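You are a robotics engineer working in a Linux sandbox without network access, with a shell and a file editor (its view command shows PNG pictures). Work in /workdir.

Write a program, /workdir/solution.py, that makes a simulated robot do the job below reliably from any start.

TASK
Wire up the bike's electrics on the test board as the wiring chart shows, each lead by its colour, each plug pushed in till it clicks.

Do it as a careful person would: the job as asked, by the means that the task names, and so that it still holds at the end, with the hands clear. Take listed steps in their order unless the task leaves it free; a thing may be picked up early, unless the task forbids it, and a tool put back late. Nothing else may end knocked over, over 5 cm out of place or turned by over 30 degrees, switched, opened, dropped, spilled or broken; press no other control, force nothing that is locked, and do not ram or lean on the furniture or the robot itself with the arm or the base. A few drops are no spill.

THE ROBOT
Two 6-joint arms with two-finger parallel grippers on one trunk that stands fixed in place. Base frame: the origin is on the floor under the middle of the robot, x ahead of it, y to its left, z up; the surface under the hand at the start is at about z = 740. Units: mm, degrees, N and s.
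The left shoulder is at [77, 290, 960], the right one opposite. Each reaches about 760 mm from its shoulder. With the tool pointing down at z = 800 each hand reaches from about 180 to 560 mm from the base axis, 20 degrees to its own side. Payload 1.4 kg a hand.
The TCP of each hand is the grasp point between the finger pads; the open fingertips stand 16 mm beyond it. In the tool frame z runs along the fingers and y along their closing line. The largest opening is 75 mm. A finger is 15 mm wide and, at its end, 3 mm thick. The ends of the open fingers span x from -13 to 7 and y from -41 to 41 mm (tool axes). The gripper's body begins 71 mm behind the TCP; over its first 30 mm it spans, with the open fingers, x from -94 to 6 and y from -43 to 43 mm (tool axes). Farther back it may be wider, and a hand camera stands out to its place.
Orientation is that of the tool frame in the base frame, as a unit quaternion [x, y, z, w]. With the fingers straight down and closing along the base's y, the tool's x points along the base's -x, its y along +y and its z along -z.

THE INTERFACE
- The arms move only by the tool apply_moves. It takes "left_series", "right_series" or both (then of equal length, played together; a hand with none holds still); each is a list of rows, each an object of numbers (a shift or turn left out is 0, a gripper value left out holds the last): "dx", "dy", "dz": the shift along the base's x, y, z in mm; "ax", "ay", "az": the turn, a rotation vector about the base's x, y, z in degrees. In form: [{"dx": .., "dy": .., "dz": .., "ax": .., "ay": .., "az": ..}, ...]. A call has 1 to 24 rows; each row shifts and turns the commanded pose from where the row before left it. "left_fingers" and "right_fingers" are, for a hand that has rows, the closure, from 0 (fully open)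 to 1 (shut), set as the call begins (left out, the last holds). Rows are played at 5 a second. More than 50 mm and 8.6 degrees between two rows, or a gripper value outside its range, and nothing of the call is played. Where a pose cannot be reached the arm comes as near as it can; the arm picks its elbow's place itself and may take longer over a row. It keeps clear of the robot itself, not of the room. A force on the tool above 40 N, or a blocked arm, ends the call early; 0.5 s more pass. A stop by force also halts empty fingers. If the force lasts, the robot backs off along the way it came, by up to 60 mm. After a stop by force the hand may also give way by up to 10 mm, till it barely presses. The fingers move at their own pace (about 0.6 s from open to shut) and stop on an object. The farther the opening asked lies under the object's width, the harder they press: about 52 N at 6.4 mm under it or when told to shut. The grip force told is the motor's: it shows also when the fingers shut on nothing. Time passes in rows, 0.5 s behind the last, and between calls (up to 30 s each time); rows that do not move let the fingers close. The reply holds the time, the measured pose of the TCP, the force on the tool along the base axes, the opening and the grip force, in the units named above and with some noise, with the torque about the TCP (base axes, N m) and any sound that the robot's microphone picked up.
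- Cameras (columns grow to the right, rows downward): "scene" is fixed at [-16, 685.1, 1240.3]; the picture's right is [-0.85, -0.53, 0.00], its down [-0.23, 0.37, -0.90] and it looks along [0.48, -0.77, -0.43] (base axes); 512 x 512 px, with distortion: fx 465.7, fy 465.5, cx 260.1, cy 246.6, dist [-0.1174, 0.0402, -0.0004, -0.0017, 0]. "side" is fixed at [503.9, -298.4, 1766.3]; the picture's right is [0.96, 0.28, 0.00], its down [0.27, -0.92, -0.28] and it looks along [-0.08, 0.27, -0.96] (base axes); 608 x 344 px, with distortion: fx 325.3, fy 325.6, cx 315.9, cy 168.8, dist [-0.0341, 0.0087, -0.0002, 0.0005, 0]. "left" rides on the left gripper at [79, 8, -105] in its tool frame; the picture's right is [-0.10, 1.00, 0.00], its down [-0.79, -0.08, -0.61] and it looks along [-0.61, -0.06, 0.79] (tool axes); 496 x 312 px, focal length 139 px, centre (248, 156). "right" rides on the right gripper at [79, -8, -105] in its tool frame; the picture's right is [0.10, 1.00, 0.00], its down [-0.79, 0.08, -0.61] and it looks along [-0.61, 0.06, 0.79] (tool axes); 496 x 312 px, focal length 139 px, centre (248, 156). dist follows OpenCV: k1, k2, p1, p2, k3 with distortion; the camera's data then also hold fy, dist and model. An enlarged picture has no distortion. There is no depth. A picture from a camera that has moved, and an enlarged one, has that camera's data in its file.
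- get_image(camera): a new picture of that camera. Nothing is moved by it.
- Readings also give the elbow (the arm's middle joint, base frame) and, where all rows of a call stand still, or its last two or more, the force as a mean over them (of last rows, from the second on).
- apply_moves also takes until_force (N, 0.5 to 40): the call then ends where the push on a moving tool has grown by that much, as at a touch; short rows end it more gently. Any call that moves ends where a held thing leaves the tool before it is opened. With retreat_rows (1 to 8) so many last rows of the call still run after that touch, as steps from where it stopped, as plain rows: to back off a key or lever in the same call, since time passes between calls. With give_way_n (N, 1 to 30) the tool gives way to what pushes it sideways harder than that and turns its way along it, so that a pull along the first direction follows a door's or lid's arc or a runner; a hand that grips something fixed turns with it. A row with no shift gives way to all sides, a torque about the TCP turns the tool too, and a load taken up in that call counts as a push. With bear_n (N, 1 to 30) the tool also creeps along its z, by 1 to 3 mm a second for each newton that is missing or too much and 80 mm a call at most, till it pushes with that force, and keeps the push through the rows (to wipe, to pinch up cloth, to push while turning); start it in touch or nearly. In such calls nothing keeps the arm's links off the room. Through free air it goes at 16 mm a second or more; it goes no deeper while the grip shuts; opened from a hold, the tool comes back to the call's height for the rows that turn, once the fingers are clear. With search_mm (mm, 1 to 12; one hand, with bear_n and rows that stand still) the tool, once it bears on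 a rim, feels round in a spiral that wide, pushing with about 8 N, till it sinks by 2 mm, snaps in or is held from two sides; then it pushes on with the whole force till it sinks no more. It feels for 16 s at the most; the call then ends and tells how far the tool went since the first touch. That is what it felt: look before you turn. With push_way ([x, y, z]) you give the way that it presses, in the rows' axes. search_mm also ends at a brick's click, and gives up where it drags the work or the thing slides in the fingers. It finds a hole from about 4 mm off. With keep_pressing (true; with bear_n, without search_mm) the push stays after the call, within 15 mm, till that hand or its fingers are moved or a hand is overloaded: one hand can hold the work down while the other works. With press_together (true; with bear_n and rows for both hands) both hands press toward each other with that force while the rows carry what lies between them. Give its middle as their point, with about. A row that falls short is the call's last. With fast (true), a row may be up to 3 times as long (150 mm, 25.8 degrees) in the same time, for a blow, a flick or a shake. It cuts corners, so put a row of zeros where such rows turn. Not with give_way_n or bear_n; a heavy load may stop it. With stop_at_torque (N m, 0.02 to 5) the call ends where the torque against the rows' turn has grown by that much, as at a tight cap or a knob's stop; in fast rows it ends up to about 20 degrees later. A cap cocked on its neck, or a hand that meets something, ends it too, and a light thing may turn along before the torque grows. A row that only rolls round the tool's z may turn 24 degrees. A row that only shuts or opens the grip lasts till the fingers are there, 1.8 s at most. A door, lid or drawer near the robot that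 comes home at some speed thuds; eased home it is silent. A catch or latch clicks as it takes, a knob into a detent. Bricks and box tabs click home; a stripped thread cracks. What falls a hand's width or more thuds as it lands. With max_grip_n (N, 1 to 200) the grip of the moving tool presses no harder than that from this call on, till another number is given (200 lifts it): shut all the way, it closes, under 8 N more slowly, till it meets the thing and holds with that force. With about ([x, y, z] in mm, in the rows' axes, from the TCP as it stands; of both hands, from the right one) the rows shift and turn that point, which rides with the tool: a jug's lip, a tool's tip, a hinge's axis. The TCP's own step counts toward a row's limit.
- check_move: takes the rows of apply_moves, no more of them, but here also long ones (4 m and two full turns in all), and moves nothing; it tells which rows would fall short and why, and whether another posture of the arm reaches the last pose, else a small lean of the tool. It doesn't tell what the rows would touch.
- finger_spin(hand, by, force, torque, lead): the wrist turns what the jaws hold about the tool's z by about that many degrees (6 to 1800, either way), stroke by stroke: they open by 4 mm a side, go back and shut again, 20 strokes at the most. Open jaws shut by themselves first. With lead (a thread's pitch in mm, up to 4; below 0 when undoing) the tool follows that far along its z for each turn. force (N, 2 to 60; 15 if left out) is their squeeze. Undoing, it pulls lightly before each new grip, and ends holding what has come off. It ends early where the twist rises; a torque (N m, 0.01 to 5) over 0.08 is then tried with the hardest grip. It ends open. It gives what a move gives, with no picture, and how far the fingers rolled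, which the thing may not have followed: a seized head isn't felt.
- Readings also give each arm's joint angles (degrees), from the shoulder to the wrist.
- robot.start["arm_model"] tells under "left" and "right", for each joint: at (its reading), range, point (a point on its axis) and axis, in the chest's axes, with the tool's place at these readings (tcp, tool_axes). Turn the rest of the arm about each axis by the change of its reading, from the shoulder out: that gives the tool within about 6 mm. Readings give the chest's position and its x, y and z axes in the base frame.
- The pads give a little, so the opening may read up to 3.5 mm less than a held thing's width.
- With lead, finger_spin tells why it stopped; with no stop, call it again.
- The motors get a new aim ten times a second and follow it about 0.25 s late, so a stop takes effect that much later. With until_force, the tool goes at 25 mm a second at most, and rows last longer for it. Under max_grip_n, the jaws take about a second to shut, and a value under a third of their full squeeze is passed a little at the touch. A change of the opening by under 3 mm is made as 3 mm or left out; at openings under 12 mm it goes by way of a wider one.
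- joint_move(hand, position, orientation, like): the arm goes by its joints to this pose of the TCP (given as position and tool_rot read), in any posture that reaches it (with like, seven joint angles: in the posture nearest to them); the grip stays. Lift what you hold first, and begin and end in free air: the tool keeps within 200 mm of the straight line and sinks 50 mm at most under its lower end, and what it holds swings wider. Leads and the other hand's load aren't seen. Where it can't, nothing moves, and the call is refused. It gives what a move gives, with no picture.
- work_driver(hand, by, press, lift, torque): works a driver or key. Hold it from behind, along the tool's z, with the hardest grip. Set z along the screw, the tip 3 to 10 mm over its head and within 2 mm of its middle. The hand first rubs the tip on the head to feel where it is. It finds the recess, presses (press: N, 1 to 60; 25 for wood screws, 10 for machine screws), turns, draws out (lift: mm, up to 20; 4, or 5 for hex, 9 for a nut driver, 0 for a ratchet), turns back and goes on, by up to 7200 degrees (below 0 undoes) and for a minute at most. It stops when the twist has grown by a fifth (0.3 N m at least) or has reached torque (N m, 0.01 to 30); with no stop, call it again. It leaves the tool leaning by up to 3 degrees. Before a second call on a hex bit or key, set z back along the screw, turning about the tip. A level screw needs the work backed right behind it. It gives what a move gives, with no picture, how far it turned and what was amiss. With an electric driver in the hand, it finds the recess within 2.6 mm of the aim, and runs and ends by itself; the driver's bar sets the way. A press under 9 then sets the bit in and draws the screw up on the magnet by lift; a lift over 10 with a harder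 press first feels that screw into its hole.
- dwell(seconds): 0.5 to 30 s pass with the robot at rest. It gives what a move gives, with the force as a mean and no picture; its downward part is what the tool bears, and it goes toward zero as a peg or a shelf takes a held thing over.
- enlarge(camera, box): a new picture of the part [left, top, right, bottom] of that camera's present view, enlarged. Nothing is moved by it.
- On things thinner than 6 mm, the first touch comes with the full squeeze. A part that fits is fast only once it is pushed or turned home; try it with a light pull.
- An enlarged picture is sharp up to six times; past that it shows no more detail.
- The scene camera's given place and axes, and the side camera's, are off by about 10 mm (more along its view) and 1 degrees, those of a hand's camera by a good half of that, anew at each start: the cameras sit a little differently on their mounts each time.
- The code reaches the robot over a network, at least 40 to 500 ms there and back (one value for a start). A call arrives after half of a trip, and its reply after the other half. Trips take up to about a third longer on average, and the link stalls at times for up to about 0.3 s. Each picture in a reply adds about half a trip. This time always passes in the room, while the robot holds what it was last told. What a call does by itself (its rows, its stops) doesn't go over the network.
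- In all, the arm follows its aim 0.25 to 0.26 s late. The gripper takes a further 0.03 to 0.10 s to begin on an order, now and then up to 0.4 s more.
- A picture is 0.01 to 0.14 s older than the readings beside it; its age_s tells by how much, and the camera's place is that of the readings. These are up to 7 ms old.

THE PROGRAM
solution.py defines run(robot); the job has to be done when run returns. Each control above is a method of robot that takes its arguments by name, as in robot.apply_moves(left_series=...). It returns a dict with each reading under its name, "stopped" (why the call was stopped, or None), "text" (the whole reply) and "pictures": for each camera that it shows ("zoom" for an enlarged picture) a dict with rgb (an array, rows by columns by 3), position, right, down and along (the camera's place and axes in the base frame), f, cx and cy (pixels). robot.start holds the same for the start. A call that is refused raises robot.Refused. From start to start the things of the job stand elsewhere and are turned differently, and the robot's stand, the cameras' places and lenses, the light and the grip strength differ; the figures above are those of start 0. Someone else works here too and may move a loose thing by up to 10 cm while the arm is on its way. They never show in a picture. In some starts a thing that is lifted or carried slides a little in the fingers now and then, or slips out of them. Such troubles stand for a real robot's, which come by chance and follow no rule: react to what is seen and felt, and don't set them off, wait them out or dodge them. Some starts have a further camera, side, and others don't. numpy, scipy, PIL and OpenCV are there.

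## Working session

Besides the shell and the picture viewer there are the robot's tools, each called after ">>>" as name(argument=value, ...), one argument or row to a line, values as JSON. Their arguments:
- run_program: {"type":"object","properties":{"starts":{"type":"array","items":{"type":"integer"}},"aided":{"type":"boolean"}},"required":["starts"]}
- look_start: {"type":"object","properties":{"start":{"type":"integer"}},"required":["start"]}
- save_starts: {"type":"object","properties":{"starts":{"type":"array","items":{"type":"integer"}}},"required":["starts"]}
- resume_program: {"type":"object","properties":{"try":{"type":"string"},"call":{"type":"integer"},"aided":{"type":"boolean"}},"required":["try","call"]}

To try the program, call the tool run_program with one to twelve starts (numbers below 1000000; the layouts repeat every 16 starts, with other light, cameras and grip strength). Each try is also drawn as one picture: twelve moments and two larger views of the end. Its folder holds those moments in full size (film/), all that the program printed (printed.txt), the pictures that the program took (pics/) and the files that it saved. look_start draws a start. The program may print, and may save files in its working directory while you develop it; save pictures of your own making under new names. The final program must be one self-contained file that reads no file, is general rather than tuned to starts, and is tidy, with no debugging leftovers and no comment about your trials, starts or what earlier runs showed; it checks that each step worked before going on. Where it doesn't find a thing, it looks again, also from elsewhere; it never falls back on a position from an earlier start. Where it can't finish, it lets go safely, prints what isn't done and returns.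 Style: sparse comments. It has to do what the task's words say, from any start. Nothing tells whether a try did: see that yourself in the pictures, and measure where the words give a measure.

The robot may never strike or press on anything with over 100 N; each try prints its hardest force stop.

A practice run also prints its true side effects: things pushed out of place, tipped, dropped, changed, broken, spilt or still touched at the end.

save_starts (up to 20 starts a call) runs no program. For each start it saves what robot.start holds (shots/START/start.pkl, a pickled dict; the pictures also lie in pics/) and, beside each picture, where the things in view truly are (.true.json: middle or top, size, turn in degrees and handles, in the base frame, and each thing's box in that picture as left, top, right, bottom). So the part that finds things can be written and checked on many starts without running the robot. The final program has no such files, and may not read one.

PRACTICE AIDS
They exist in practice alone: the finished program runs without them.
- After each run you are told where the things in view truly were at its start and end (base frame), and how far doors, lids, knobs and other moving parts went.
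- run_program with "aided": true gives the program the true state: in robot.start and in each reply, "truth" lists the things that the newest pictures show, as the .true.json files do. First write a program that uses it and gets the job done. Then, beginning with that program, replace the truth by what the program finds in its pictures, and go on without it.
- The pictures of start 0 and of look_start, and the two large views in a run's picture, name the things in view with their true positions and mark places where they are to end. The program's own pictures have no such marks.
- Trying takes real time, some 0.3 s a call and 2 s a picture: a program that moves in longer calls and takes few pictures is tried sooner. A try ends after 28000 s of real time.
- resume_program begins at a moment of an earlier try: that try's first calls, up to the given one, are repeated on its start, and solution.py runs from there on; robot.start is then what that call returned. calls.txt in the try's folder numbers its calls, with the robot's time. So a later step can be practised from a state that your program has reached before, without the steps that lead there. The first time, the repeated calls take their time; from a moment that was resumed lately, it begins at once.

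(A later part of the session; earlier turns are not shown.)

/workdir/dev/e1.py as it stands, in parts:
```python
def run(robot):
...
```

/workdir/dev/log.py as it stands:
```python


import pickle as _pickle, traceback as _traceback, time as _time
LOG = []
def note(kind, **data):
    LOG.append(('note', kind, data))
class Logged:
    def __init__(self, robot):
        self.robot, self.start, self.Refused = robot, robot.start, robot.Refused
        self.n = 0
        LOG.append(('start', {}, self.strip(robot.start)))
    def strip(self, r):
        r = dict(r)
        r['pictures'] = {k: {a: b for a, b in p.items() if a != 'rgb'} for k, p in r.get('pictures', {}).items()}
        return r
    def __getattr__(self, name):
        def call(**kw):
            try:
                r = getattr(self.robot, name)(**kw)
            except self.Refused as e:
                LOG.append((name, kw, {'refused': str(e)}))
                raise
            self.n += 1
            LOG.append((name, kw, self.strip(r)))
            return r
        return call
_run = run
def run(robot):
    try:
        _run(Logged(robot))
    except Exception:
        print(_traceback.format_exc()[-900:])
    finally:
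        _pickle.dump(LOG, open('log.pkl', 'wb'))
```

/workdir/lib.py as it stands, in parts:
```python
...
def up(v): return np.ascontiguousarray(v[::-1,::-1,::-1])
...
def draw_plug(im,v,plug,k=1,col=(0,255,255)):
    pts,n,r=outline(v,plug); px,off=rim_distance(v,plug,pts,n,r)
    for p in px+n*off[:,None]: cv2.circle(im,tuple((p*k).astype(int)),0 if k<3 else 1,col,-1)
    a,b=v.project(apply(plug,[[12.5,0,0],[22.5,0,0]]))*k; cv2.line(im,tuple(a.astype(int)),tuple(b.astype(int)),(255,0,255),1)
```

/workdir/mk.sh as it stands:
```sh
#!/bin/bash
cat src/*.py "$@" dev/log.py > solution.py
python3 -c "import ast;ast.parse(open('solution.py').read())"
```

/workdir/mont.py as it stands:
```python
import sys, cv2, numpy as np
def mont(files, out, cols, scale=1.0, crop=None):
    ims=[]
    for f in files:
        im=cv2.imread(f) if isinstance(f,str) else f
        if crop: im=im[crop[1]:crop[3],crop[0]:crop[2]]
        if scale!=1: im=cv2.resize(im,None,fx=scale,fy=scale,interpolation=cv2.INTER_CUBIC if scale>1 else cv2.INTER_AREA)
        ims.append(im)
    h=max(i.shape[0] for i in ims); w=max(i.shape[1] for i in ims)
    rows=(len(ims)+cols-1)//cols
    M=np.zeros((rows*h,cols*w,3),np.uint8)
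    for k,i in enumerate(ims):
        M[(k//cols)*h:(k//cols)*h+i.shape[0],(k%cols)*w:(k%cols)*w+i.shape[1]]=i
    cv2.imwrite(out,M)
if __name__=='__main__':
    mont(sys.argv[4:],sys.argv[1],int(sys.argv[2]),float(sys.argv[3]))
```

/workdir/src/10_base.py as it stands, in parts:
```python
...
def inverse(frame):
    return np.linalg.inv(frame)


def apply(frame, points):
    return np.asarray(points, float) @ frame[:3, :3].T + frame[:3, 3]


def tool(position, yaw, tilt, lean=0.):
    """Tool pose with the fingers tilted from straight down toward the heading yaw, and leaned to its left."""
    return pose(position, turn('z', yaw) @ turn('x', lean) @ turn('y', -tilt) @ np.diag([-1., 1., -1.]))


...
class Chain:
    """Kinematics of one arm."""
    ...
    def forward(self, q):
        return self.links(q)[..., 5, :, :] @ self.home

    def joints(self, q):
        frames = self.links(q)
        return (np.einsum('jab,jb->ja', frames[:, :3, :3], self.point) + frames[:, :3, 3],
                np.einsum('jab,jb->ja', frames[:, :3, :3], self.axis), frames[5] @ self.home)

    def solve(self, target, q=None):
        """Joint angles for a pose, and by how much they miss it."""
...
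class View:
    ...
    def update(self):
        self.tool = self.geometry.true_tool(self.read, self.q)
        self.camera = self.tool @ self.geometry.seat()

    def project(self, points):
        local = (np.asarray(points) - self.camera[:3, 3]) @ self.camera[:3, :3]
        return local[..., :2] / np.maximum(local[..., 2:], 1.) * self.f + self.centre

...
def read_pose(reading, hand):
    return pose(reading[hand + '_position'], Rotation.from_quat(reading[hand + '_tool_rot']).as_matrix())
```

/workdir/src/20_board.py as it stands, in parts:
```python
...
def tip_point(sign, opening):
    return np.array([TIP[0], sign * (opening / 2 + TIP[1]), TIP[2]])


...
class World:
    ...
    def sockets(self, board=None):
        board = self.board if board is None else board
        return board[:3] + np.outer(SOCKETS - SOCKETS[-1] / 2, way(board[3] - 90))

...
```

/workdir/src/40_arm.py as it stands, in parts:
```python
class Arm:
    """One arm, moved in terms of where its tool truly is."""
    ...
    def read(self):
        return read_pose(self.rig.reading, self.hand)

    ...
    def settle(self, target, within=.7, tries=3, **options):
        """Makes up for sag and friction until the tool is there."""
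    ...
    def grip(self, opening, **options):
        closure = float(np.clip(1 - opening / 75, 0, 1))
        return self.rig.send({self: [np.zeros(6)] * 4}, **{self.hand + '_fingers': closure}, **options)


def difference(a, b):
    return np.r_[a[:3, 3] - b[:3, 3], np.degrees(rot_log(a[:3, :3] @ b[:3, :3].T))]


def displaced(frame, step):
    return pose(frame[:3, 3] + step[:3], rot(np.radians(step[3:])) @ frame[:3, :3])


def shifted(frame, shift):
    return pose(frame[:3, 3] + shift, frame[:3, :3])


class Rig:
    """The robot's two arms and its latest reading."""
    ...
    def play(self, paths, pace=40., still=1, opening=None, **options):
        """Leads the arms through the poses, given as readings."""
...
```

View /workdir/v/a.png

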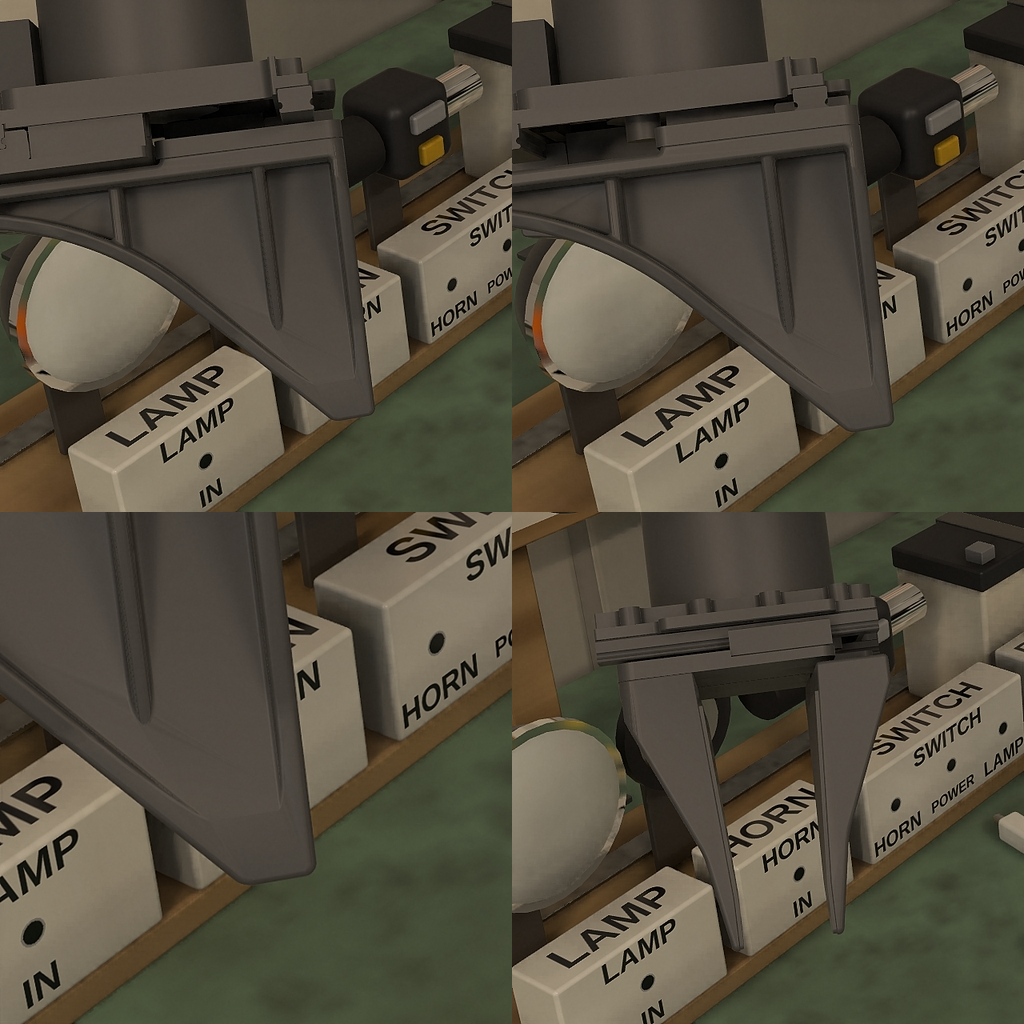

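View /workdir/v/b.png

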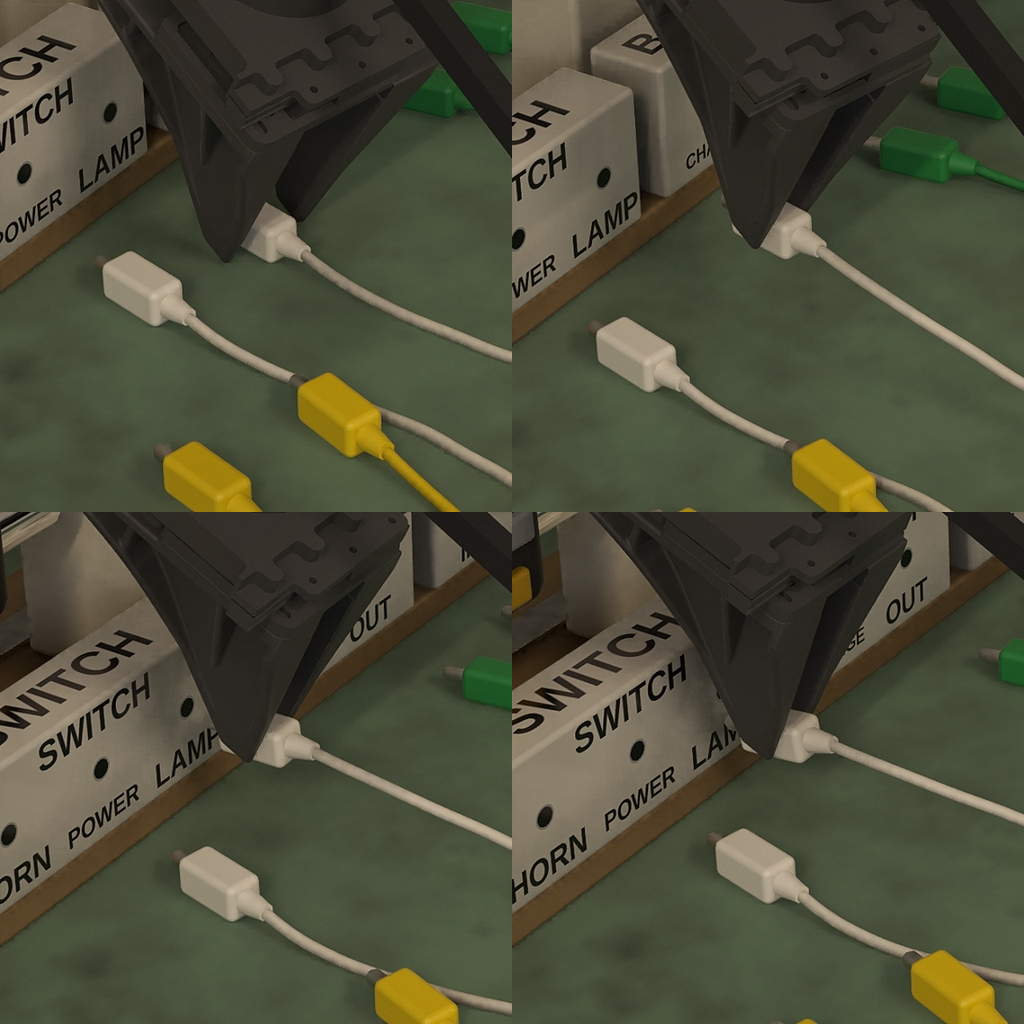

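View /workdir/v/c.png

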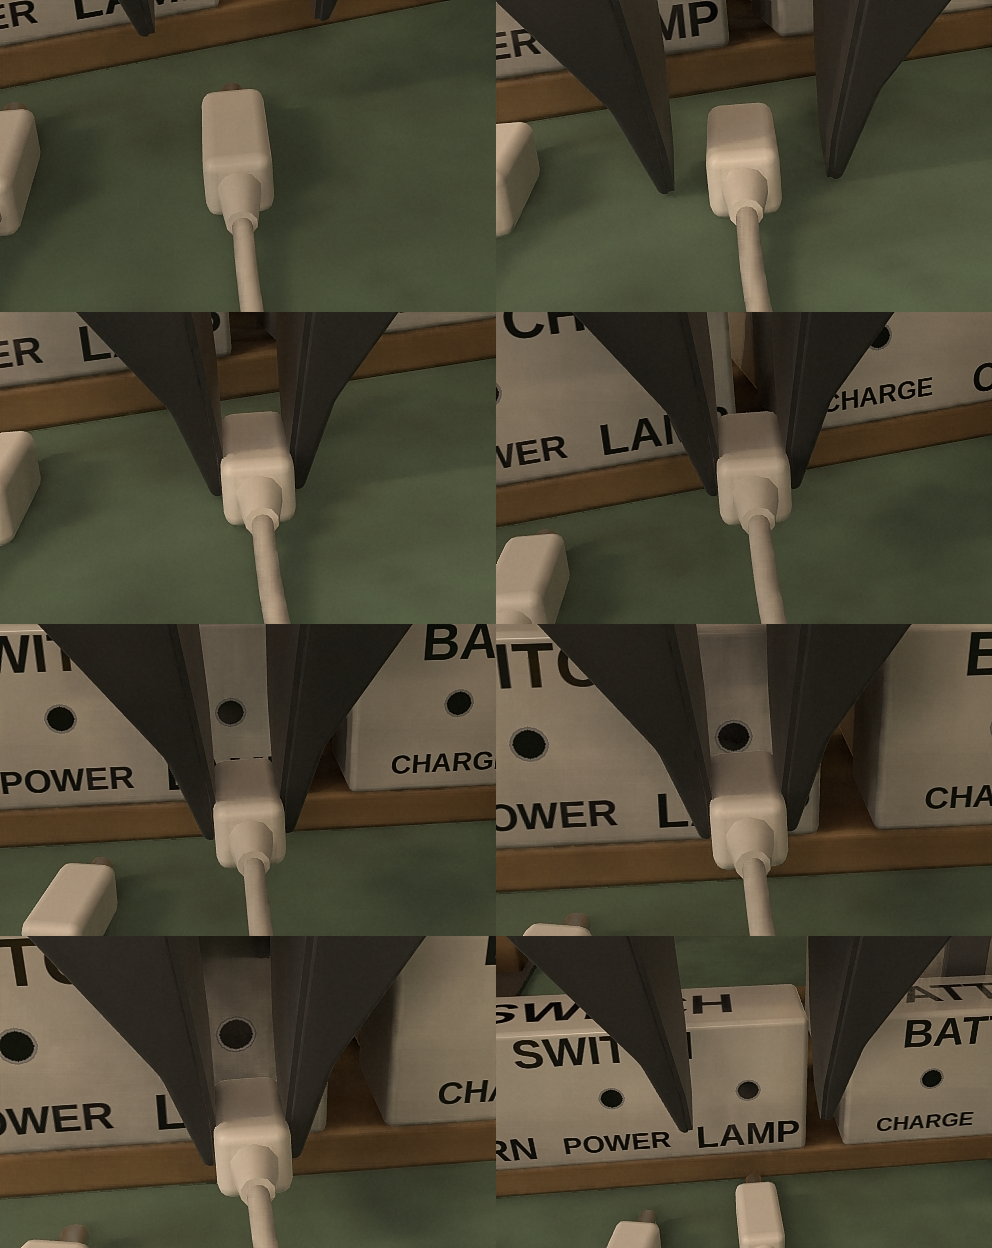

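```bash
cd /workdir && cat >> lib.py <<'E'
class Replay:
    """feeds the logged replies back"""
    class Refused(Exception): pass
    class End(BaseException): pass
    def __init__(s,d,stop=None):
        s.d=d; s.log=pickle.load(open(d+'/log.pkl','rb')); s.calls=[e for e in s.log[1:] if e[0]!='note']
        s.files=[f for f in sorted(_g.glob(d+'/pics/*.png'),key=lambda f:int(f.split('/')[-1].split('_')[0])) if '/000_' not in f]; s.k=0; s.n=0; s.stop=stop
        s.start=s.log[0][2]
        for c,p in s.start['pictures'].items(): p['rgb']=cv2.imread(f'{d}/pics/000_{c}.png')[...,::-1].copy()
    def __getattr__(s,name):
        def call(**kw):
            if s.n>=len(s.calls) or s.n==s.stop: raise Replay.End()
            nm,k,r=s.calls[s.n]
            if nm!=name: print('replay diverged at',s.n,nm,name); raise Replay.End()
            s.n+=1
            if 'refused' in r: raise Replay.Refused(r['refused'])
            r=dict(r); r['pictures']={c:dict(p) for c,p in r['pictures'].items()}
            for c,p in r['pictures'].items(): p['rgb']=cv2.imread(s.files[s.k])[...,::-1].copy(); s.k+=1
            return r
        return call
def note(*a,**k): pass
E
cat > t8.py <<'E'
from lib import *
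exec(open('dev/survey.py').read()); exec(open('dev/e1.py').read())
VS=[]
_l=Arm.look
def look(self,box=None):
    v=_l(self,box); v.tool0=v.tool; VS.append(v); return v
Arm.look=look
_s=survey
def survey(rig):
    global W; W=_s(rig); return W
R=Replay('runs/007_start0')
run(R)
N=[e for e in R.log if e[0]=='note']
held=[inverse(e[2]['tool'])@e[2]['plug'] for e in N if e[1]=='held'][0]
print(held, W.geometries[0].errors)
ims=[]
for v in VS[-8:]:
    v.update(); im=v.rgb.copy()
    if v in VS[-5:-1]: draw_plug(im,v,v.tool@held)
    for p in v.project(W.sockets()): cv2.circle(im,tuple(np.clip(p,-999,999).astype(int)),2,(255,0,0),-1)
    for s in(-1,1): cv2.circle(im,tuple(v.project(apply(v.tool,tip_point(s,v.opening))).astype(int)),2,(0,255,0),-1)
    ims.append(up(im))
mont(ims[2:],'v/a.png',2)
E
python3 t8.py | tail -8; sed -n 9,16p runs/007_start0/calls.txt
```

```text
in 21 [ 3.4  0.  -5.   0.3  2.7 -0.8] [-4.6  2.2  0.6] None []
in 24 [ 3.7  0.2 -6.1  0.3  3.3 -0.9] [-4.3  1.4  0.7] None []
in 27 [ 4.   0.6 -6.7  0.5  4.  -1.1] [-6.1  1.   0.9] None []
in 30 [ 4.4  0.8 -7.8  0.6  4.6 -1.1] [-5.3  0.3  1. ] None []
[[-0.89 -0.01 -0.46  1.86]
 [ 0.02  1.   -0.05 -0.07]
 [ 0.46 -0.05 -0.89 11.32]
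 [ 0.    0.    0.    1.  ]] [  1.32   0.77   0.39   1.06   0.33  -0.19  -1.35  -0.64  -2.12  -0.06  -0.19   0.06   4.55  -4.94 -11.08  -0.08  -0.24   0.22]
9 5.0 s enlarge
10 5.1 s enlarge
11 7.7 s apply_moves
12 9.4 s apply_moves
13 9.5 s enlarge
14 11.3 s apply_moves
15 11.4 s enlarge
16 13.3 s apply_moves
```

View /workdir/v/a.png

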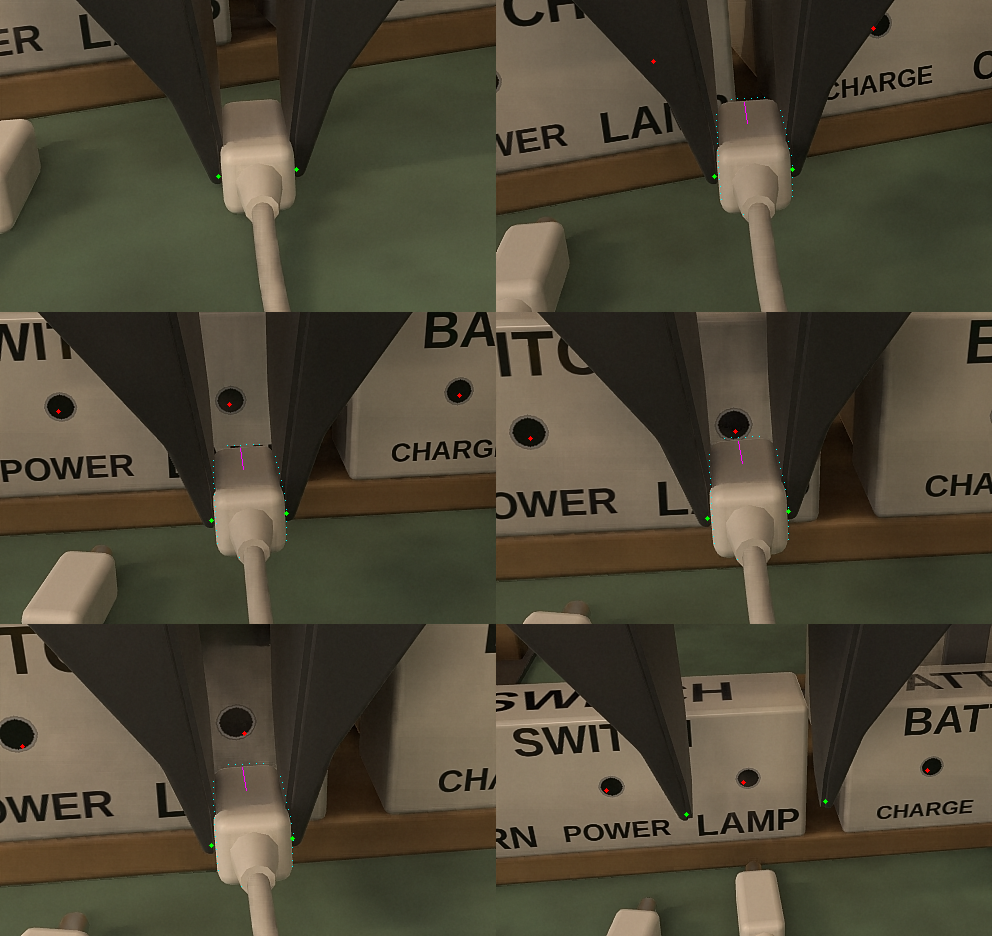

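```bash
cd /workdir && sed -n 60,82p runs/007_start0/calls.txt | tr '\n' ';'; cat > t9.py <<'E'
from lib import *
R=Replay('runs/007_start0')
C=Chain(R.start,'left'); aim=read_pose(R.start,'left')
for n,(nm,kw,r) in enumerate(R.calls):
    if 'left_series' in kw:
        for row in kw['left_series']: aim=displaced(aim,np.array([row[k] for k in('dx','dy','dz','ax','ay','az')]))
        q=np.radians(r['left_joint angles'])[Chain.JOINTS]; rd=read_pose(r,'left')
        qa,_=C.solve(aim,q); qr,_=C.solve(rd,q)
        P,A,now=C.joints(q); J=np.r_[np.cross(A,now[:3,3]-P).T/1000,A.T]
        tau=-J.T@np.r_[r['left_force'],r['left_wrist_torque']]
        if n>32: print(n+1,np.degrees(qa-qr),tau,np.degrees(qr-q).round(1))
E
python3 t9.py
```

```text
60 58.2 s enlarge;61 59.5 s apply_moves;62 59.5 s enlarge;63 60.9 s apply_moves;64 61.8 s apply_moves;65 61.9 s enlarge;66 62.0 s enlarge;67 63.0 s apply_moves;68 64.0 s apply_moves;69 65.0 s apply_moves;70 66.0 s apply_moves;71 66.9 s apply_moves;72 67.9 s apply_moves;73 68.9 s apply_moves;74 69.8 s apply_moves;75 70.8 s apply_moves;76 71.8 s apply_moves;77 71.9 s enlarge;78 72.0 s enlarge;79 73.0 s apply_moves;80 74.6 s apply_moves;81 76.1 s apply_moves;82 76.2 s enlarge;35 [ 0.13 -0.29  0.26 -0.24 -0.24 -0.36] [-0.06 -0.13  0.31  0.37 -0.04  0.05] [ 0.   0.  -0.   0.   0.1 -0. ]
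37 [ 0.12 -0.32  0.08 -0.37 -0.31  0.43] [ 0.38  0.33 -0.01 -0.29 -0.19  0.11] [ 0.  -0.1  0.1 -0.1  0.1  0.1]
39 [ 0.38  0.53  0.14 -0.5   0.51  0.13] [ 0.33  0.52  0.45  0.15 -0.14  0.03] [-0.  -0.  -0.1  0.  -0.   0.1]
41 [ 0.17  0.47  0.19 -0.42  0.44  0.25] [-0.45  0.38  0.12 -0.03  0.13 -0.04] [ 0.  -0.  -0.   0.   0.1 -0. ]
42 [ 0.19  0.48  0.02 -0.26  0.24  0.26] [-0.35  0.66  0.52  0.18  0.14 -0.06] [-0.  -0.   0.  -0.  -0.1  0. ]
43 [-0.    0.34 -0.19 -0.07 -0.26  0.12] [ 0.46  0.19  0.39  0.19 -0.17  0.07] [-0.  -0.   0.1 -0.1  0.1  0.1]
44 [ 0.02  0.18 -0.07 -0.24 -0.26  0.05] [ 0.2  -0.52 -0.78 -0.39 -0.11  0.09] [-0.1 -0.1  0.  -0.  -0.1  0. ]
45 [ 0.08  0.22  0.14 -0.35 -0.31  0.03] [-0.27  0.81  2.1   1.15  0.06 -0.11] [ 0.  -0.1  0.   0.   0.1  0. ]
46 [-0.    0.31  0.35 -0.51 -0.27  0.07] [ 0.01  0.37  0.39  0.16 -0.01 -0.01] [ 0.   0.  -0.1  0.2 -0.1 -0. ]
47 [-0.07  0.47  0.17 -0.4  -0.35  0.03] [ 0.42  0.55  0.26  0.04 -0.21  0.06] [-0.   0.  -0.  -0.   0.  -0.1]
48 [-0.03  0.39  0.09 -0.33 -0.29  0.04] [ 0.06  0.37  0.3   0.11 -0.03 -0.03] [-0.1 -0.   0.  -0.  -0.1 -0.1]
49 [ 0.01  0.63  0.25 -0.73 -0.3  -0.03] [ 0.16  0.9  -0.84 -0.71 -0.12  0.02] [-0.   0.  -0.1  0.2 -0.   0.1]
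50 [-0.04  1.14  0.2  -1.09 -0.36 -0.05] [-0.28  1.32  0.3  -0.1   0.1  -0.01] [-0.1 -0.  -0.   0.   0.   0. ]
51 [-0.02  1.58  0.24 -1.57 -0.36 -0.04] [ 0.16  1.81  0.29 -0.21 -0.08  0.03] [ 0.  -0.1 -0.   0.1  0.  -0. ]
52 [-0.04  2.06  0.26 -2.08 -0.37 -0.05] [-0.3   2.77  0.6  -0.2   0.05  0.  ] [-0.1 -0.  -0.   0.   0.   0. ]
55 [-0.04  1.29  0.22 -1.26 -0.36 -0.05] [-0.21  1.48  0.11 -0.23  0.07  0.02] [ 0.  -0.  -0.   0.   0.   0.1]
56 [ 0.02  1.25  0.15 -0.77 -0.14 -0.01] [-0.06  1.62  0.59  0.01 -0.07  0.05] [-0.  -0.1  0.  -0.1  0.1 -0. ]
58 [ 0.36 -0.44  0.25 -0.08  0.36  0.47] [-0.41  0.1   0.46  0.31  0.2  -0.02] [-0.   0.  -0.  -0.  -0.1 -0. ]
61 [-0.09  0.29 -0.29  0.2   0.18  0.41] [0.06 0.02 0.61 0.4  0.01 0.06] [-0.1  0.   0.  -0.1  0.  -0. ]
63 [-0.12  0.33 -0.38  0.19 -0.28 -0.18] [ 0.08 -0.28 -0.88 -0.55 -0.05  0.02] [-0.   0.   0.   0.  -0.  -0.1]
64 [ 0.03  0.22 -0.28  0.22  0.05 -0.14] [-0.32 -0.75 -2.2  -1.36  0.1   0.02] [-0.1  0.1 -0.2  0.2 -0.   0. ]
67 [ 0.01  0.43 -0.7   0.56  0.01 -0.02] [-0.24 -0.17 -0.7  -0.45  0.07 -0.01] [-0.1  0.   0.  -0.   0.  -0.1]
68 [-0.01  0.39 -0.41  0.19  0.06 -0.06] [-0.23 -0.27 -1.06 -0.69  0.09  0.01] [-0.   0.  -0.1  0.2 -0.  -0. ]
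69 [-0.12  0.31 -0.48 -0.03  0.09 -0.09] [-0.23 -0.38 -0.86 -0.49  0.05 -0.02] [-0.  -0.  -0.1  0.2 -0.   0. ]
70 [-0.19  0.36 -0.74 -0.24  0.3  -0.13] [ 0.15 -0.63 -1.36 -0.78 -0.1   0.04] [-0.  -0.   0.1 -0.1 -0.  -0. ]
71 [-0.24  0.29 -0.74 -0.77  0.47 -0.15] [-0.28 -0.43 -1.12 -0.66  0.07  0.03] [-0.1  0.   0.1 -0.  -0.1  0. ]
72 [-0.33  0.31 -0.94 -1.08  0.59 -0.07] [-0.42 -0.6  -1.48 -0.93  0.09  0.04] [-0.1  0.1 -0.1  0.   0.  -0.1]
73 [-0.37  0.36 -0.93 -1.76  0.9  -0.11] [-0.09 -0.56 -1.7  -1.09 -0.02  0.08] [-0.   0.   0.  -0.1  0.  -0. ]
74 [-0.4   0.35 -1.08 -2.13  1.16 -0.12] [-0.34 -0.41 -1.42 -0.94  0.09  0.03] [-0.1 -0.1  0.1 -0.1 -0.  -0.1]
75 [-0.42  0.33 -0.99 -2.9   1.4  -0.01] [-0.89 -0.62 -1.95 -1.31  0.3   0.01] [-0.   0.  -0.1  0.2  0.  -0. ]
76 [-0.48  0.28 -1.04 -3.39  1.52 -0.13] [-1.03 -0.38 -1.51 -1.05  0.36  0.  ] [-0.  -0.1  0.  -0.  -0.1  0. ]
79 [-0.11 -0.02 -0.01 -0.17  0.1   0.09] [-0.47  0.06  0.3   0.19  0.19 -0.07] [-0.  -0.   0.  -0.1  0.   0. ]
80 [-0.04 -0.01  0.02 -0.32  0.13 -0.09] [-0.36 -0.06 -0.07 -0.03  0.14 -0.02] [-0.  -0.   0.  -0.   0.   0.1]
81 [ 0.17 -0.26 -0.14  0.63  0.14  0.18] [-0.06 -0.1   0.82  0.71  0.04 -0.01] [-0.1 -0.1  0.2 -0.2  0.   0. ]
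```

```bash
cd /workdir && cat > dev/e2.py <<'E'


def run(robot):
    print(list(robot.start.keys()))
    r0 = robot.start
    p0 = read_pose(r0, 'left')
    def show(tag, r):
        extra = [l for l in r['text'].split('\n') if not l.startswith(('left', 'right', 'chest', 't:'))]
        print(tag, r['t'], difference(read_pose(r, 'left'), p0).round(1), r['left_force'], r['left_wrist_torque'], r['stopped'], extra, [k for k in r if k not in r0])
    def pics():
        robot.enlarge(camera='left', box=[200, 110, 284, 163])
    show('up', robot.apply_moves(left_series=[dict(dz=2.5), {}]))
    pics()
    for n in (4, 8, 14, 20):
        show(n, robot.apply_moves(left_series=[{}] * 12, bear_n=n, push_way=[1, 0, 0]))
        pics()
        show('still', robot.apply_moves(left_series=[{}] * 2))
    show('search', robot.apply_moves(left_series=[{}] * 4, bear_n=20, search_mm=4, push_way=[1, 0, 0]))
    pics()
    show('still', robot.apply_moves(left_series=[{}] * 2))
    for k in range(4):
        show('back', robot.apply_moves(left_series=[dict(dx=-10), {}]))
    pics()
E
./mk.sh dev/e2.py
```

```text
(no output)
```

>>> resume_program(
  try="007_start0",
  call=64,
)

```text
start 0: the program ran to its end; ended at 101 s after 22 calls; force stops 0; side effects: loom white lead b is still touched; picture: runs/008_start0/film.png
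truly, at the start (base frame, mm): white lead middle [337.0, 112.0, 742.0]; white plug middle [452.0, 122.0, 746.0], turned -103.0 degrees; white plug middle [441.0, 75.0, 746.0], turned -103.0 degrees; purple lead middle [289.0, -199.0, 742.0]; purple plug middle [393.0, -244.0, 746.0], turned -128.0 degrees; purple plug middle [363.0, -283.0, 746.0], turned -120.0 degrees; orange lead middle [279.0, 268.0, 743.0]; orange plug middle [389.0, 295.0, 746.0], turned -87.0 degrees; orange plug middle [384.0, 278.0, 746.0], turned -71.0 degrees; red lead middle [257.0, -178.0, 744.0]; red plug middle [359.0, -145.0, 746.0], turned -92.0 degrees; red plug middle [374.0, -199.0, 747.0], turned -90.0 degrees; yellow lead middle [266.0, 199.0, 742.0]; yellow plug middle [378.0, 189.0, 746.0], turned -104.0 degrees; yellow plug middle [364.0, 143.0, 746.0], turned -109.0 degrees; blue lead middle [333.0, -325.0, 742.0]
truly, at the end (base frame, mm): white lead middle [358.0, 85.0, 758.0]; white plug middle [452.0, 122.0, 746.0], turned -103.0 degrees; white plug middle [472.0, 85.0, 785.0], turned -93.0 degrees; purple lead middle [289.0, -199.0, 742.0]; purple plug middle [393.0, -244.0, 746.0], turned -128.0 degrees; purple plug middle [363.0, -283.0, 746.0], turned -120.0 degrees; orange lead middle [279.0, 268.0, 743.0]; orange plug middle [389.0, 295.0, 746.0], turned -87.0 degrees; orange plug middle [384.0, 278.0, 746.0], turned -71.0 degrees; red lead middle [257.0, -178.0, 744.0]; red plug middle [359.0, -145.0, 746.0], turned -92.0 degrees; red plug middle [374.0, -199.0, 747.0], turned -90.0 degrees; yellow lead middle [266.0, 199.0, 742.0]; yellow plug middle [378.0, 189.0, 746.0], turned -104.0 degrees; yellow plug middle [364.0, 143.0, 746.0], turned -109.0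 degrees; blue lead middle [333.0, -325.0, 742.0]
['stopped', 'text', 't', 'left_position', 'left_tool_rot', 'left_force', 'left_wrist_torque', 'left_grip_width', 'left_gripper_force', 'left_joint angles', 'left_elbow', 'right_position', 'right_tool_rot', 'right_force', 'right_wrist_torque', 'right_grip_width', 'right_gripper_force', 'right_joint angles', 'right_elbow', "left joints allow a turn about the tool's z of", 'chest position', 'chest axes', 'pictures', 'arm_model']
up 62.9 [-1.2  0.1  0.   0.1  0.2 -0.1] [-5.0, 2.8, -0.2] [-0.03, -0.09, -0.04] None [] []
4 66.0 [ 8.6  1.6  3.6  0.9  2.2 -0.4] [-6.0, 1.1, 3.5] [0.02, -0.06, 0.05] None [] ['left_mean force', 'right_mean force']
still 67.0 [ 8.7  1.6  3.6  0.9  2.2 -0.4] [-5.6, 1.8, 2.2] [0.01, -0.05, 0.06] None [] ['left_mean force', 'right_mean force']
8 70.0 [11.7  2.4  4.5  1.6  5.6 -1.4] [-7.7, 1.6, 6.5] [0.02, -0.09, 0.04] None [] ['left_mean force', 'right_mean force']
still 71.1 [11.7  2.4  4.5  1.5  5.6 -1.4] [-9.7, 1.4, 6.7] [0.06, -0.15, 0.01] None [] ['left_mean force', 'right_mean force']
14 74.1 [14.7  3.4  5.8  2.3 11.1 -2.4] [-13.4, 1.6, 10.5] [0.01, -0.31, 0.13] None [] ['left_mean force', 'right_mean force']
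still 75.2 [14.7  3.4  5.8  2.3 11.1 -2.4] [-14.5, 1.7, 9.9] [0.0, -0.31, 0.1] None [] ['left_mean force', 'right_mean force']
20 78.2 [15.   4.1  7.3  3.2 18.9 -2.5] [-19.0, 2.0, 12.5] [0.15, -0.46, 0.27] None [] ['left_mean force', 'right_mean force']
still 79.2 [15.   4.2  7.3  3.2 19.  -2.6] [-19.6, 2.3, 14.0] [0.16, -0.54, 0.25] None [] ['left_mean force', 'right_mean force']
search 96.0 [18.1  1.7 15.4  6.3 23.6 -1.8] [-19.0, 5.2, 9.8] [-0.02, -0.2, 0.26] None ['the left tool went since the first touch: [2.9, -1.6, 7.5]'] ['left_mean force', 'right_mean force', 'the left tool went since the first touch']
still 97.1 [18.1  1.7 15.4  6.3 23.6 -1.8] [-20.3, 5.2, 7.6] [-0.09, -0.21, 0.29] None [] ['left_mean force', 'right_mean force']
back 98.1 [17.1  0.2 12.4  6.2 22.1 -2.1] [-10.4, 0.9, 7.8] [0.09, 0.07, 0.15] None [] []
back 99.0 [16.6 -0.3 11.3  5.9 20.1 -2.2] [-6.7, -0.8, 8.0] [0.11, 0.29, 0.08] None [] []
back 100.0 [15.7  0.  10.1  5.6 17.9 -2.4] [-5.5, -1.3, 6.4] [0.16, 0.17, 0.05] None [] []
back 101.0 [15.   1.2  9.1  5.7 15.9 -1.9] [-5.6, -0.7, 5.3] [0.02, 0.06, 0.08] None [] []
```

```bash
cd /workdir && cat > pics.py <<'E'
import sys,glob,cv2
from mont import mont
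d=sys.argv[1]; a=int(sys.argv[2]); b=int(sys.argv[3]); cols=int(sys.argv[4]) if len(sys.argv)>4 else 2; sc=float(sys.argv[5]) if len(sys.argv)>5 else 1
fs=[f for f in sorted(glob.glob(f'runs/{d}/pics/*.png'),key=lambda f:int(f.split('/')[-1].split('_')[0])) if '/000_' not in f]
ims=[]
for k,f in list(enumerate(fs))[a:b or None]:
    im=cv2.imread(f)
    if im.shape[1]==496: im=im[::-1,::-1].copy()
    cv2.putText(im,str(k),(4,22),0,.7,(0,255,255),2); ims.append(im)
mont(ims,'v/a.png',cols,sc); print(len(fs))
E
python3 pics.py 008_start0 -7 0
```

```text
7
```

View /workdir/v/a.png

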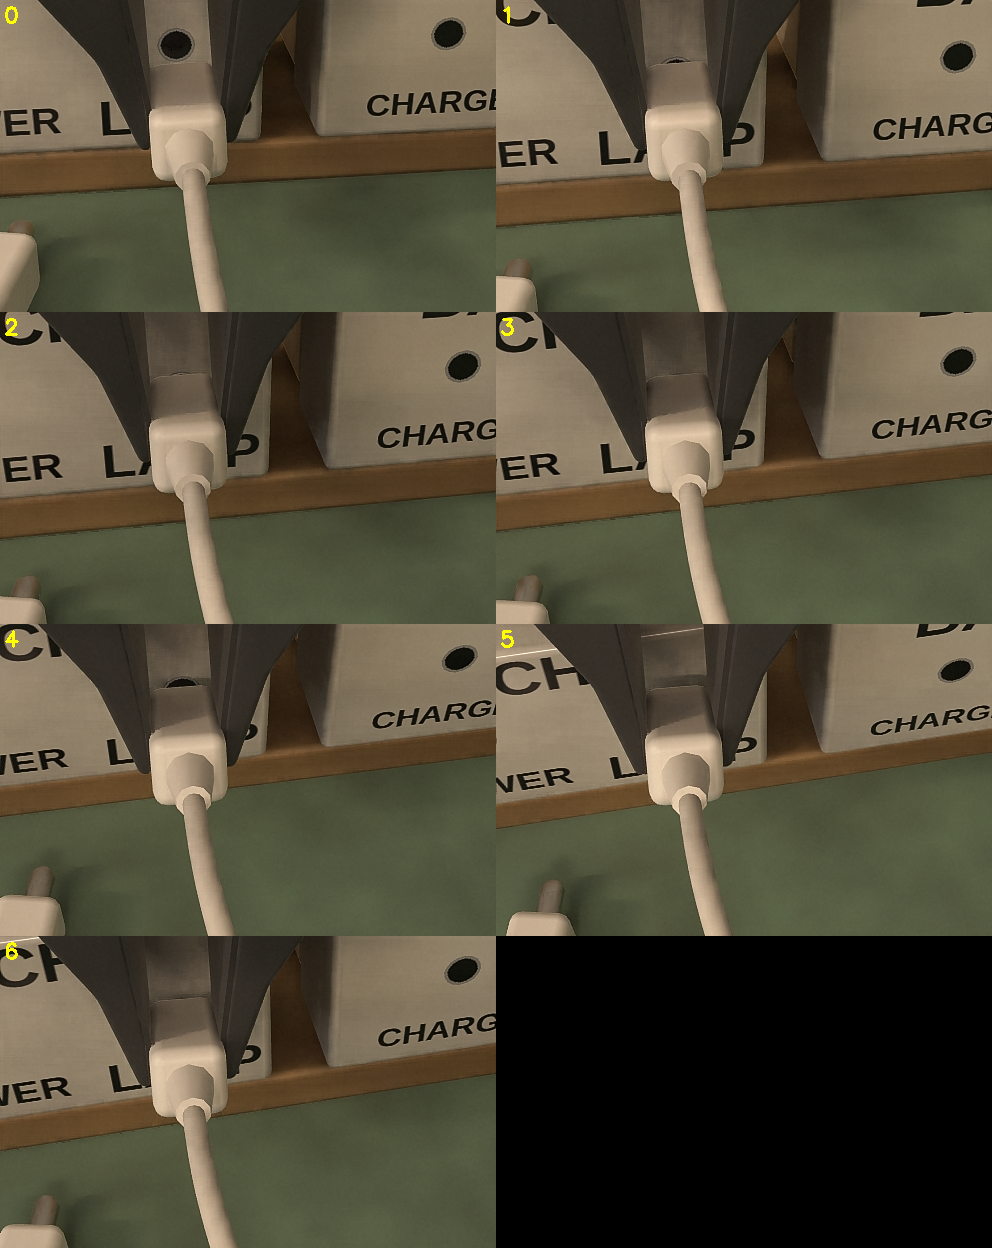

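```bash
cd /workdir && cat > dev/e3.py <<'E'


def run(robot):
    r0 = robot.start
    rig = Rig(robot)
    L = rig.left
    L.aim = np.array(AIM)
    p0 = L.read
    K = np.array([80, 80, 80, 17, 10, 10.])
    pin = apply(np.array(HELD), [20, 0, 0])
    def show(tag, r):
        extra = [l for l in r['text'].split('\n') if not l.startswith(('left', 'right', 'chest', 't:', 'truth'))]
        tip = apply(L.read, pin) - apply(p0, pin)
        print(tag, tip.round(1), difference(L.read, p0)[3:].round(1), r.get('left_mean force'), r['stopped'], extra)
    def pics():
        r = robot.enlarge(camera='left', box=[200, 110, 284, 163])
        print([t for t in r.get('truth', []) if 'white plug' in t['name']][-2:])
    def press(target, force):
        q, _ = L.chain.solve(target, L.q)
        points, axes, now = L.chain.joints(q)
        torque = np.cross(axes, apply(now, pin) - points) @ force / 1000
        return L.chain.forward(q + torque / K) @ inverse(now) @ target
    start = shifted(p0, [0, 1, 2])
    show('up', rig.play({L: [start]}, still=2))
    L.settle(start, within=.5)
    show('up', rig.reading)
    for d in (3, 6, 9, 12):
        show(('d', d), rig.play({L: [shifted(L.aim, [3, 0, 0])]}, still=2))
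    pics()
    for f in (3, 6, 9, 12, 15, 18, 21, 24):
        depth = (L.read - p0)[0, 3]
        show(f, rig.play({L: [press(shifted(start, [depth, 0, 0]), np.array([f, 0, 0]))]}, still=3, pace=8))
    pics()
    for f in (10, 0, -4):
        depth = (L.read - p0)[0, 3]
        show(f, rig.play({L: [press(shifted(start, [depth, 0, 0]), np.array([f, 0, 0]))]}, still=3, pace=10))
    L.grip(30)
    rig.play({L: [shifted(L.aim, [-15, 0, 40])]})
    pics()
E
cat > t10.py <<'E'
from lib import *
R=Replay('runs/007_start0')
aim=read_pose(R.start,'left')
for n,(nm,kw,r) in enumerate(R.calls[:64]):
    if 'left_series' in kw:
        for row in kw['left_series']: aim=displaced(aim,np.array([row[k] for k in('dx','dy','dz','ax','ay','az')]))
N=[e for e in R.log if e[0]=='note']
held=[inverse(e[2]['tool'])@e[2]['plug'] for e in N if e[1]=='held'][0]
open('dev/state.py','w').write(f'\nAIM={aim.tolist()}\nHELD={held.tolist()}\n')
E
python3 t10.py; ./mk.sh dev/state.py dev/e3.py
```

```text
(no output)
```

>>> resume_program(
  try="007_start0",
  call=64,
  aided=true,
)

```text
start 0: the program ran to its end; ended at 98 s after 23 calls; force stops 0; side effects: none; picture: runs/009_start0/film.png
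truly, at the start (base frame, mm): white lead middle [337.0, 112.0, 742.0]; white plug middle [452.0, 122.0, 746.0], turned -103.0 degrees; white plug middle [441.0, 75.0, 746.0], turned -103.0 degrees; purple lead middle [289.0, -199.0, 742.0]; purple plug middle [393.0, -244.0, 746.0], turned -128.0 degrees; purple plug middle [363.0, -283.0, 746.0], turned -120.0 degrees; orange lead middle [279.0, 268.0, 743.0]; orange plug middle [389.0, 295.0, 746.0], turned -87.0 degrees; orange plug middle [384.0, 278.0, 746.0], turned -71.0 degrees; red lead middle [257.0, -178.0, 744.0]; red plug middle [359.0, -145.0, 746.0], turned -92.0 degrees; red plug middle [374.0, -199.0, 747.0], turned -90.0 degrees; yellow lead middle [266.0, 199.0, 742.0]; yellow plug middle [378.0, 189.0, 746.0], turned -104.0 degrees; yellow plug middle [364.0, 143.0, 746.0], turned -109.0 degrees; blue lead middle [333.0, -325.0, 742.0]
truly, at the end (base frame, mm): white lead middle [357.0, 89.0, 751.0]; white plug middle [452.0, 122.0, 746.0], turned -103.0 degrees; white plug middle [474.0, 84.0, 779.0], turned -91.0 degrees; purple lead middle [289.0, -199.0, 742.0]; purple plug middle [393.0, -244.0, 746.0], turned -128.0 degrees; purple plug middle [363.0, -283.0, 746.0], turned -120.0 degrees; orange lead middle [279.0, 268.0, 743.0]; orange plug middle [389.0, 295.0, 746.0], turned -87.0 degrees; orange plug middle [384.0, 278.0, 746.0], turned -71.0 degrees; red lead middle [257.0, -178.0, 744.0]; red plug middle [359.0, -145.0, 746.0], turned -92.0 degrees; red plug middle [374.0, -199.0, 747.0], turned -90.0 degrees; yellow lead middle [266.0, 199.0, 742.0]; yellow plug middle [378.0, 189.0, 746.0], turned -104.0 degrees; yellow plug middle [364.0, 143.0, 746.0], turned -109.0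 degrees; blue lead middle [333.0, -325.0, 742.0]
up [-0.3  0.7  0.2] [ 0.1  0.1 -0.1] [2.07, -1.49, -1.31] None []
up [0.3 0.8 2.2] [ 0.1 -0.  -0.1] None None []
('d', 3) [2.1 0.6 3.9] [-0.3 -0.   0.1] [-3.96, 1.77, -0.16] None []
('d', 6) [ 6.2 -0.2  7.3] [-0.4 -0.5  0. ] [-3.1, 1.77, 0.23] None []
('d', 9) [7.4 0.1 5.1] [-0.2  0.1 -0.1] [-5.85, 1.93, 0.75] None []
('d', 12) [7.  3.3 0.6] [0.3 0.9 0. ] [-3.71, 1.59, -0.48] None []
[{'name': 'white plug', 'centre': [452.0, 122.0, 746.0], 'size': [13.0, 13.0, 45.0], 'yaw': -103.0, 'tilt': 90, 'foot_top_z': [740.0, 753.0]}, {'name': 'white plug', 'centre': [470.0, 86.0, 777.0], 'size': [13.0, 13.0, 45.0], 'yaw': -91.0, 'tilt': 86, 'foot_top_z': [768.0, 785.0]}]
3 [7.7 3.2 1.2] [0.4 0.5 0.2] [-1.25, 0.33, -0.29] None []
6 [8.7 3.9 1.6] [0.5 0.2 0.4] [-1.52, -2.04, -1.59] None []
9 [11.2  2.9  4.5] [ 0.2 -0.2  0.4] [-7.8, -0.53, -1.98] None []
12 [13.6  3.5  4.9] [ 0.4 -0.2  0.6] [-11.75, 0.48, -2.93] None []
15 [15.3  4.1  5.1] [0.6 0.1 0.6] [-14.92, 0.89, -4.25] None []
18 [16.1  4.6  5.3] [0.6 0.2 0.6] [-17.69, 0.32, -2.44] None []
21 [11.8  2.1  3.3] [0.2 1.6 0.1] [-16.07, -1.71, -4.87] stopped in row 6 (left hand): the arm was blocked; the commanded pose is now the measured one ['stops so far: 1', 'stopped in row 6 (left hand): the arm was blocked; the commanded pose is now the measured one']
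24 [12.4  2.2  3.4] [-0.2  1.3  0.6] [-20.73, -0.09, -5.02] stopped in row 23 (left hand): the arm was blocked; the commanded pose is now the measured one ['stops so far: 2', 'stopped in row 23 (left hand): the arm was blocked; the commanded pose is now the measured one']
[{'name': 'white plug', 'centre': [452.0, 122.0, 746.0], 'size': [13.0, 13.0, 45.0], 'yaw': -103.0, 'tilt': 90, 'foot_top_z': [740.0, 753.0]}, {'name': 'white plug', 'centre': [475.0, 84.0, 780.0], 'size': [13.0, 13.0, 45.0], 'yaw': -90.0, 'tilt': 85, 'foot_top_z': [771.0, 788.0]}]
10 [14.9  3.1  4.4] [0.2 0.  0.8] [-8.42, -0.43, -0.51] None ['stops so far: 2']
0 [12.5  1.9  3. ] [0.4 0.2 0.1] [-0.07, -0.85, 1.41] None ['stops so far: 2']
-4 [10.  -1.1  2.6] [ 0.3 -0.  -0.3] [5.06, -2.12, 1.62] None ['stops so far: 2']
[{'name': 'white plug', 'centre': [452.0, 122.0, 746.0], 'size': [13.0, 13.0, 45.0], 'yaw': -103.0, 'tilt': 90, 'foot_top_z': [740.0, 753.0]}, {'name': 'white plug', 'centre': [474.0, 84.0, 779.0], 'size': [13.0, 13.0, 45.0], 'yaw': -91.0, 'tilt': 89, 'foot_top_z': [771.0, 786.0]}]
```

```bash
cd /workdir && python3 pics.py 009_start0 -3 0 3
```

```text
3
```

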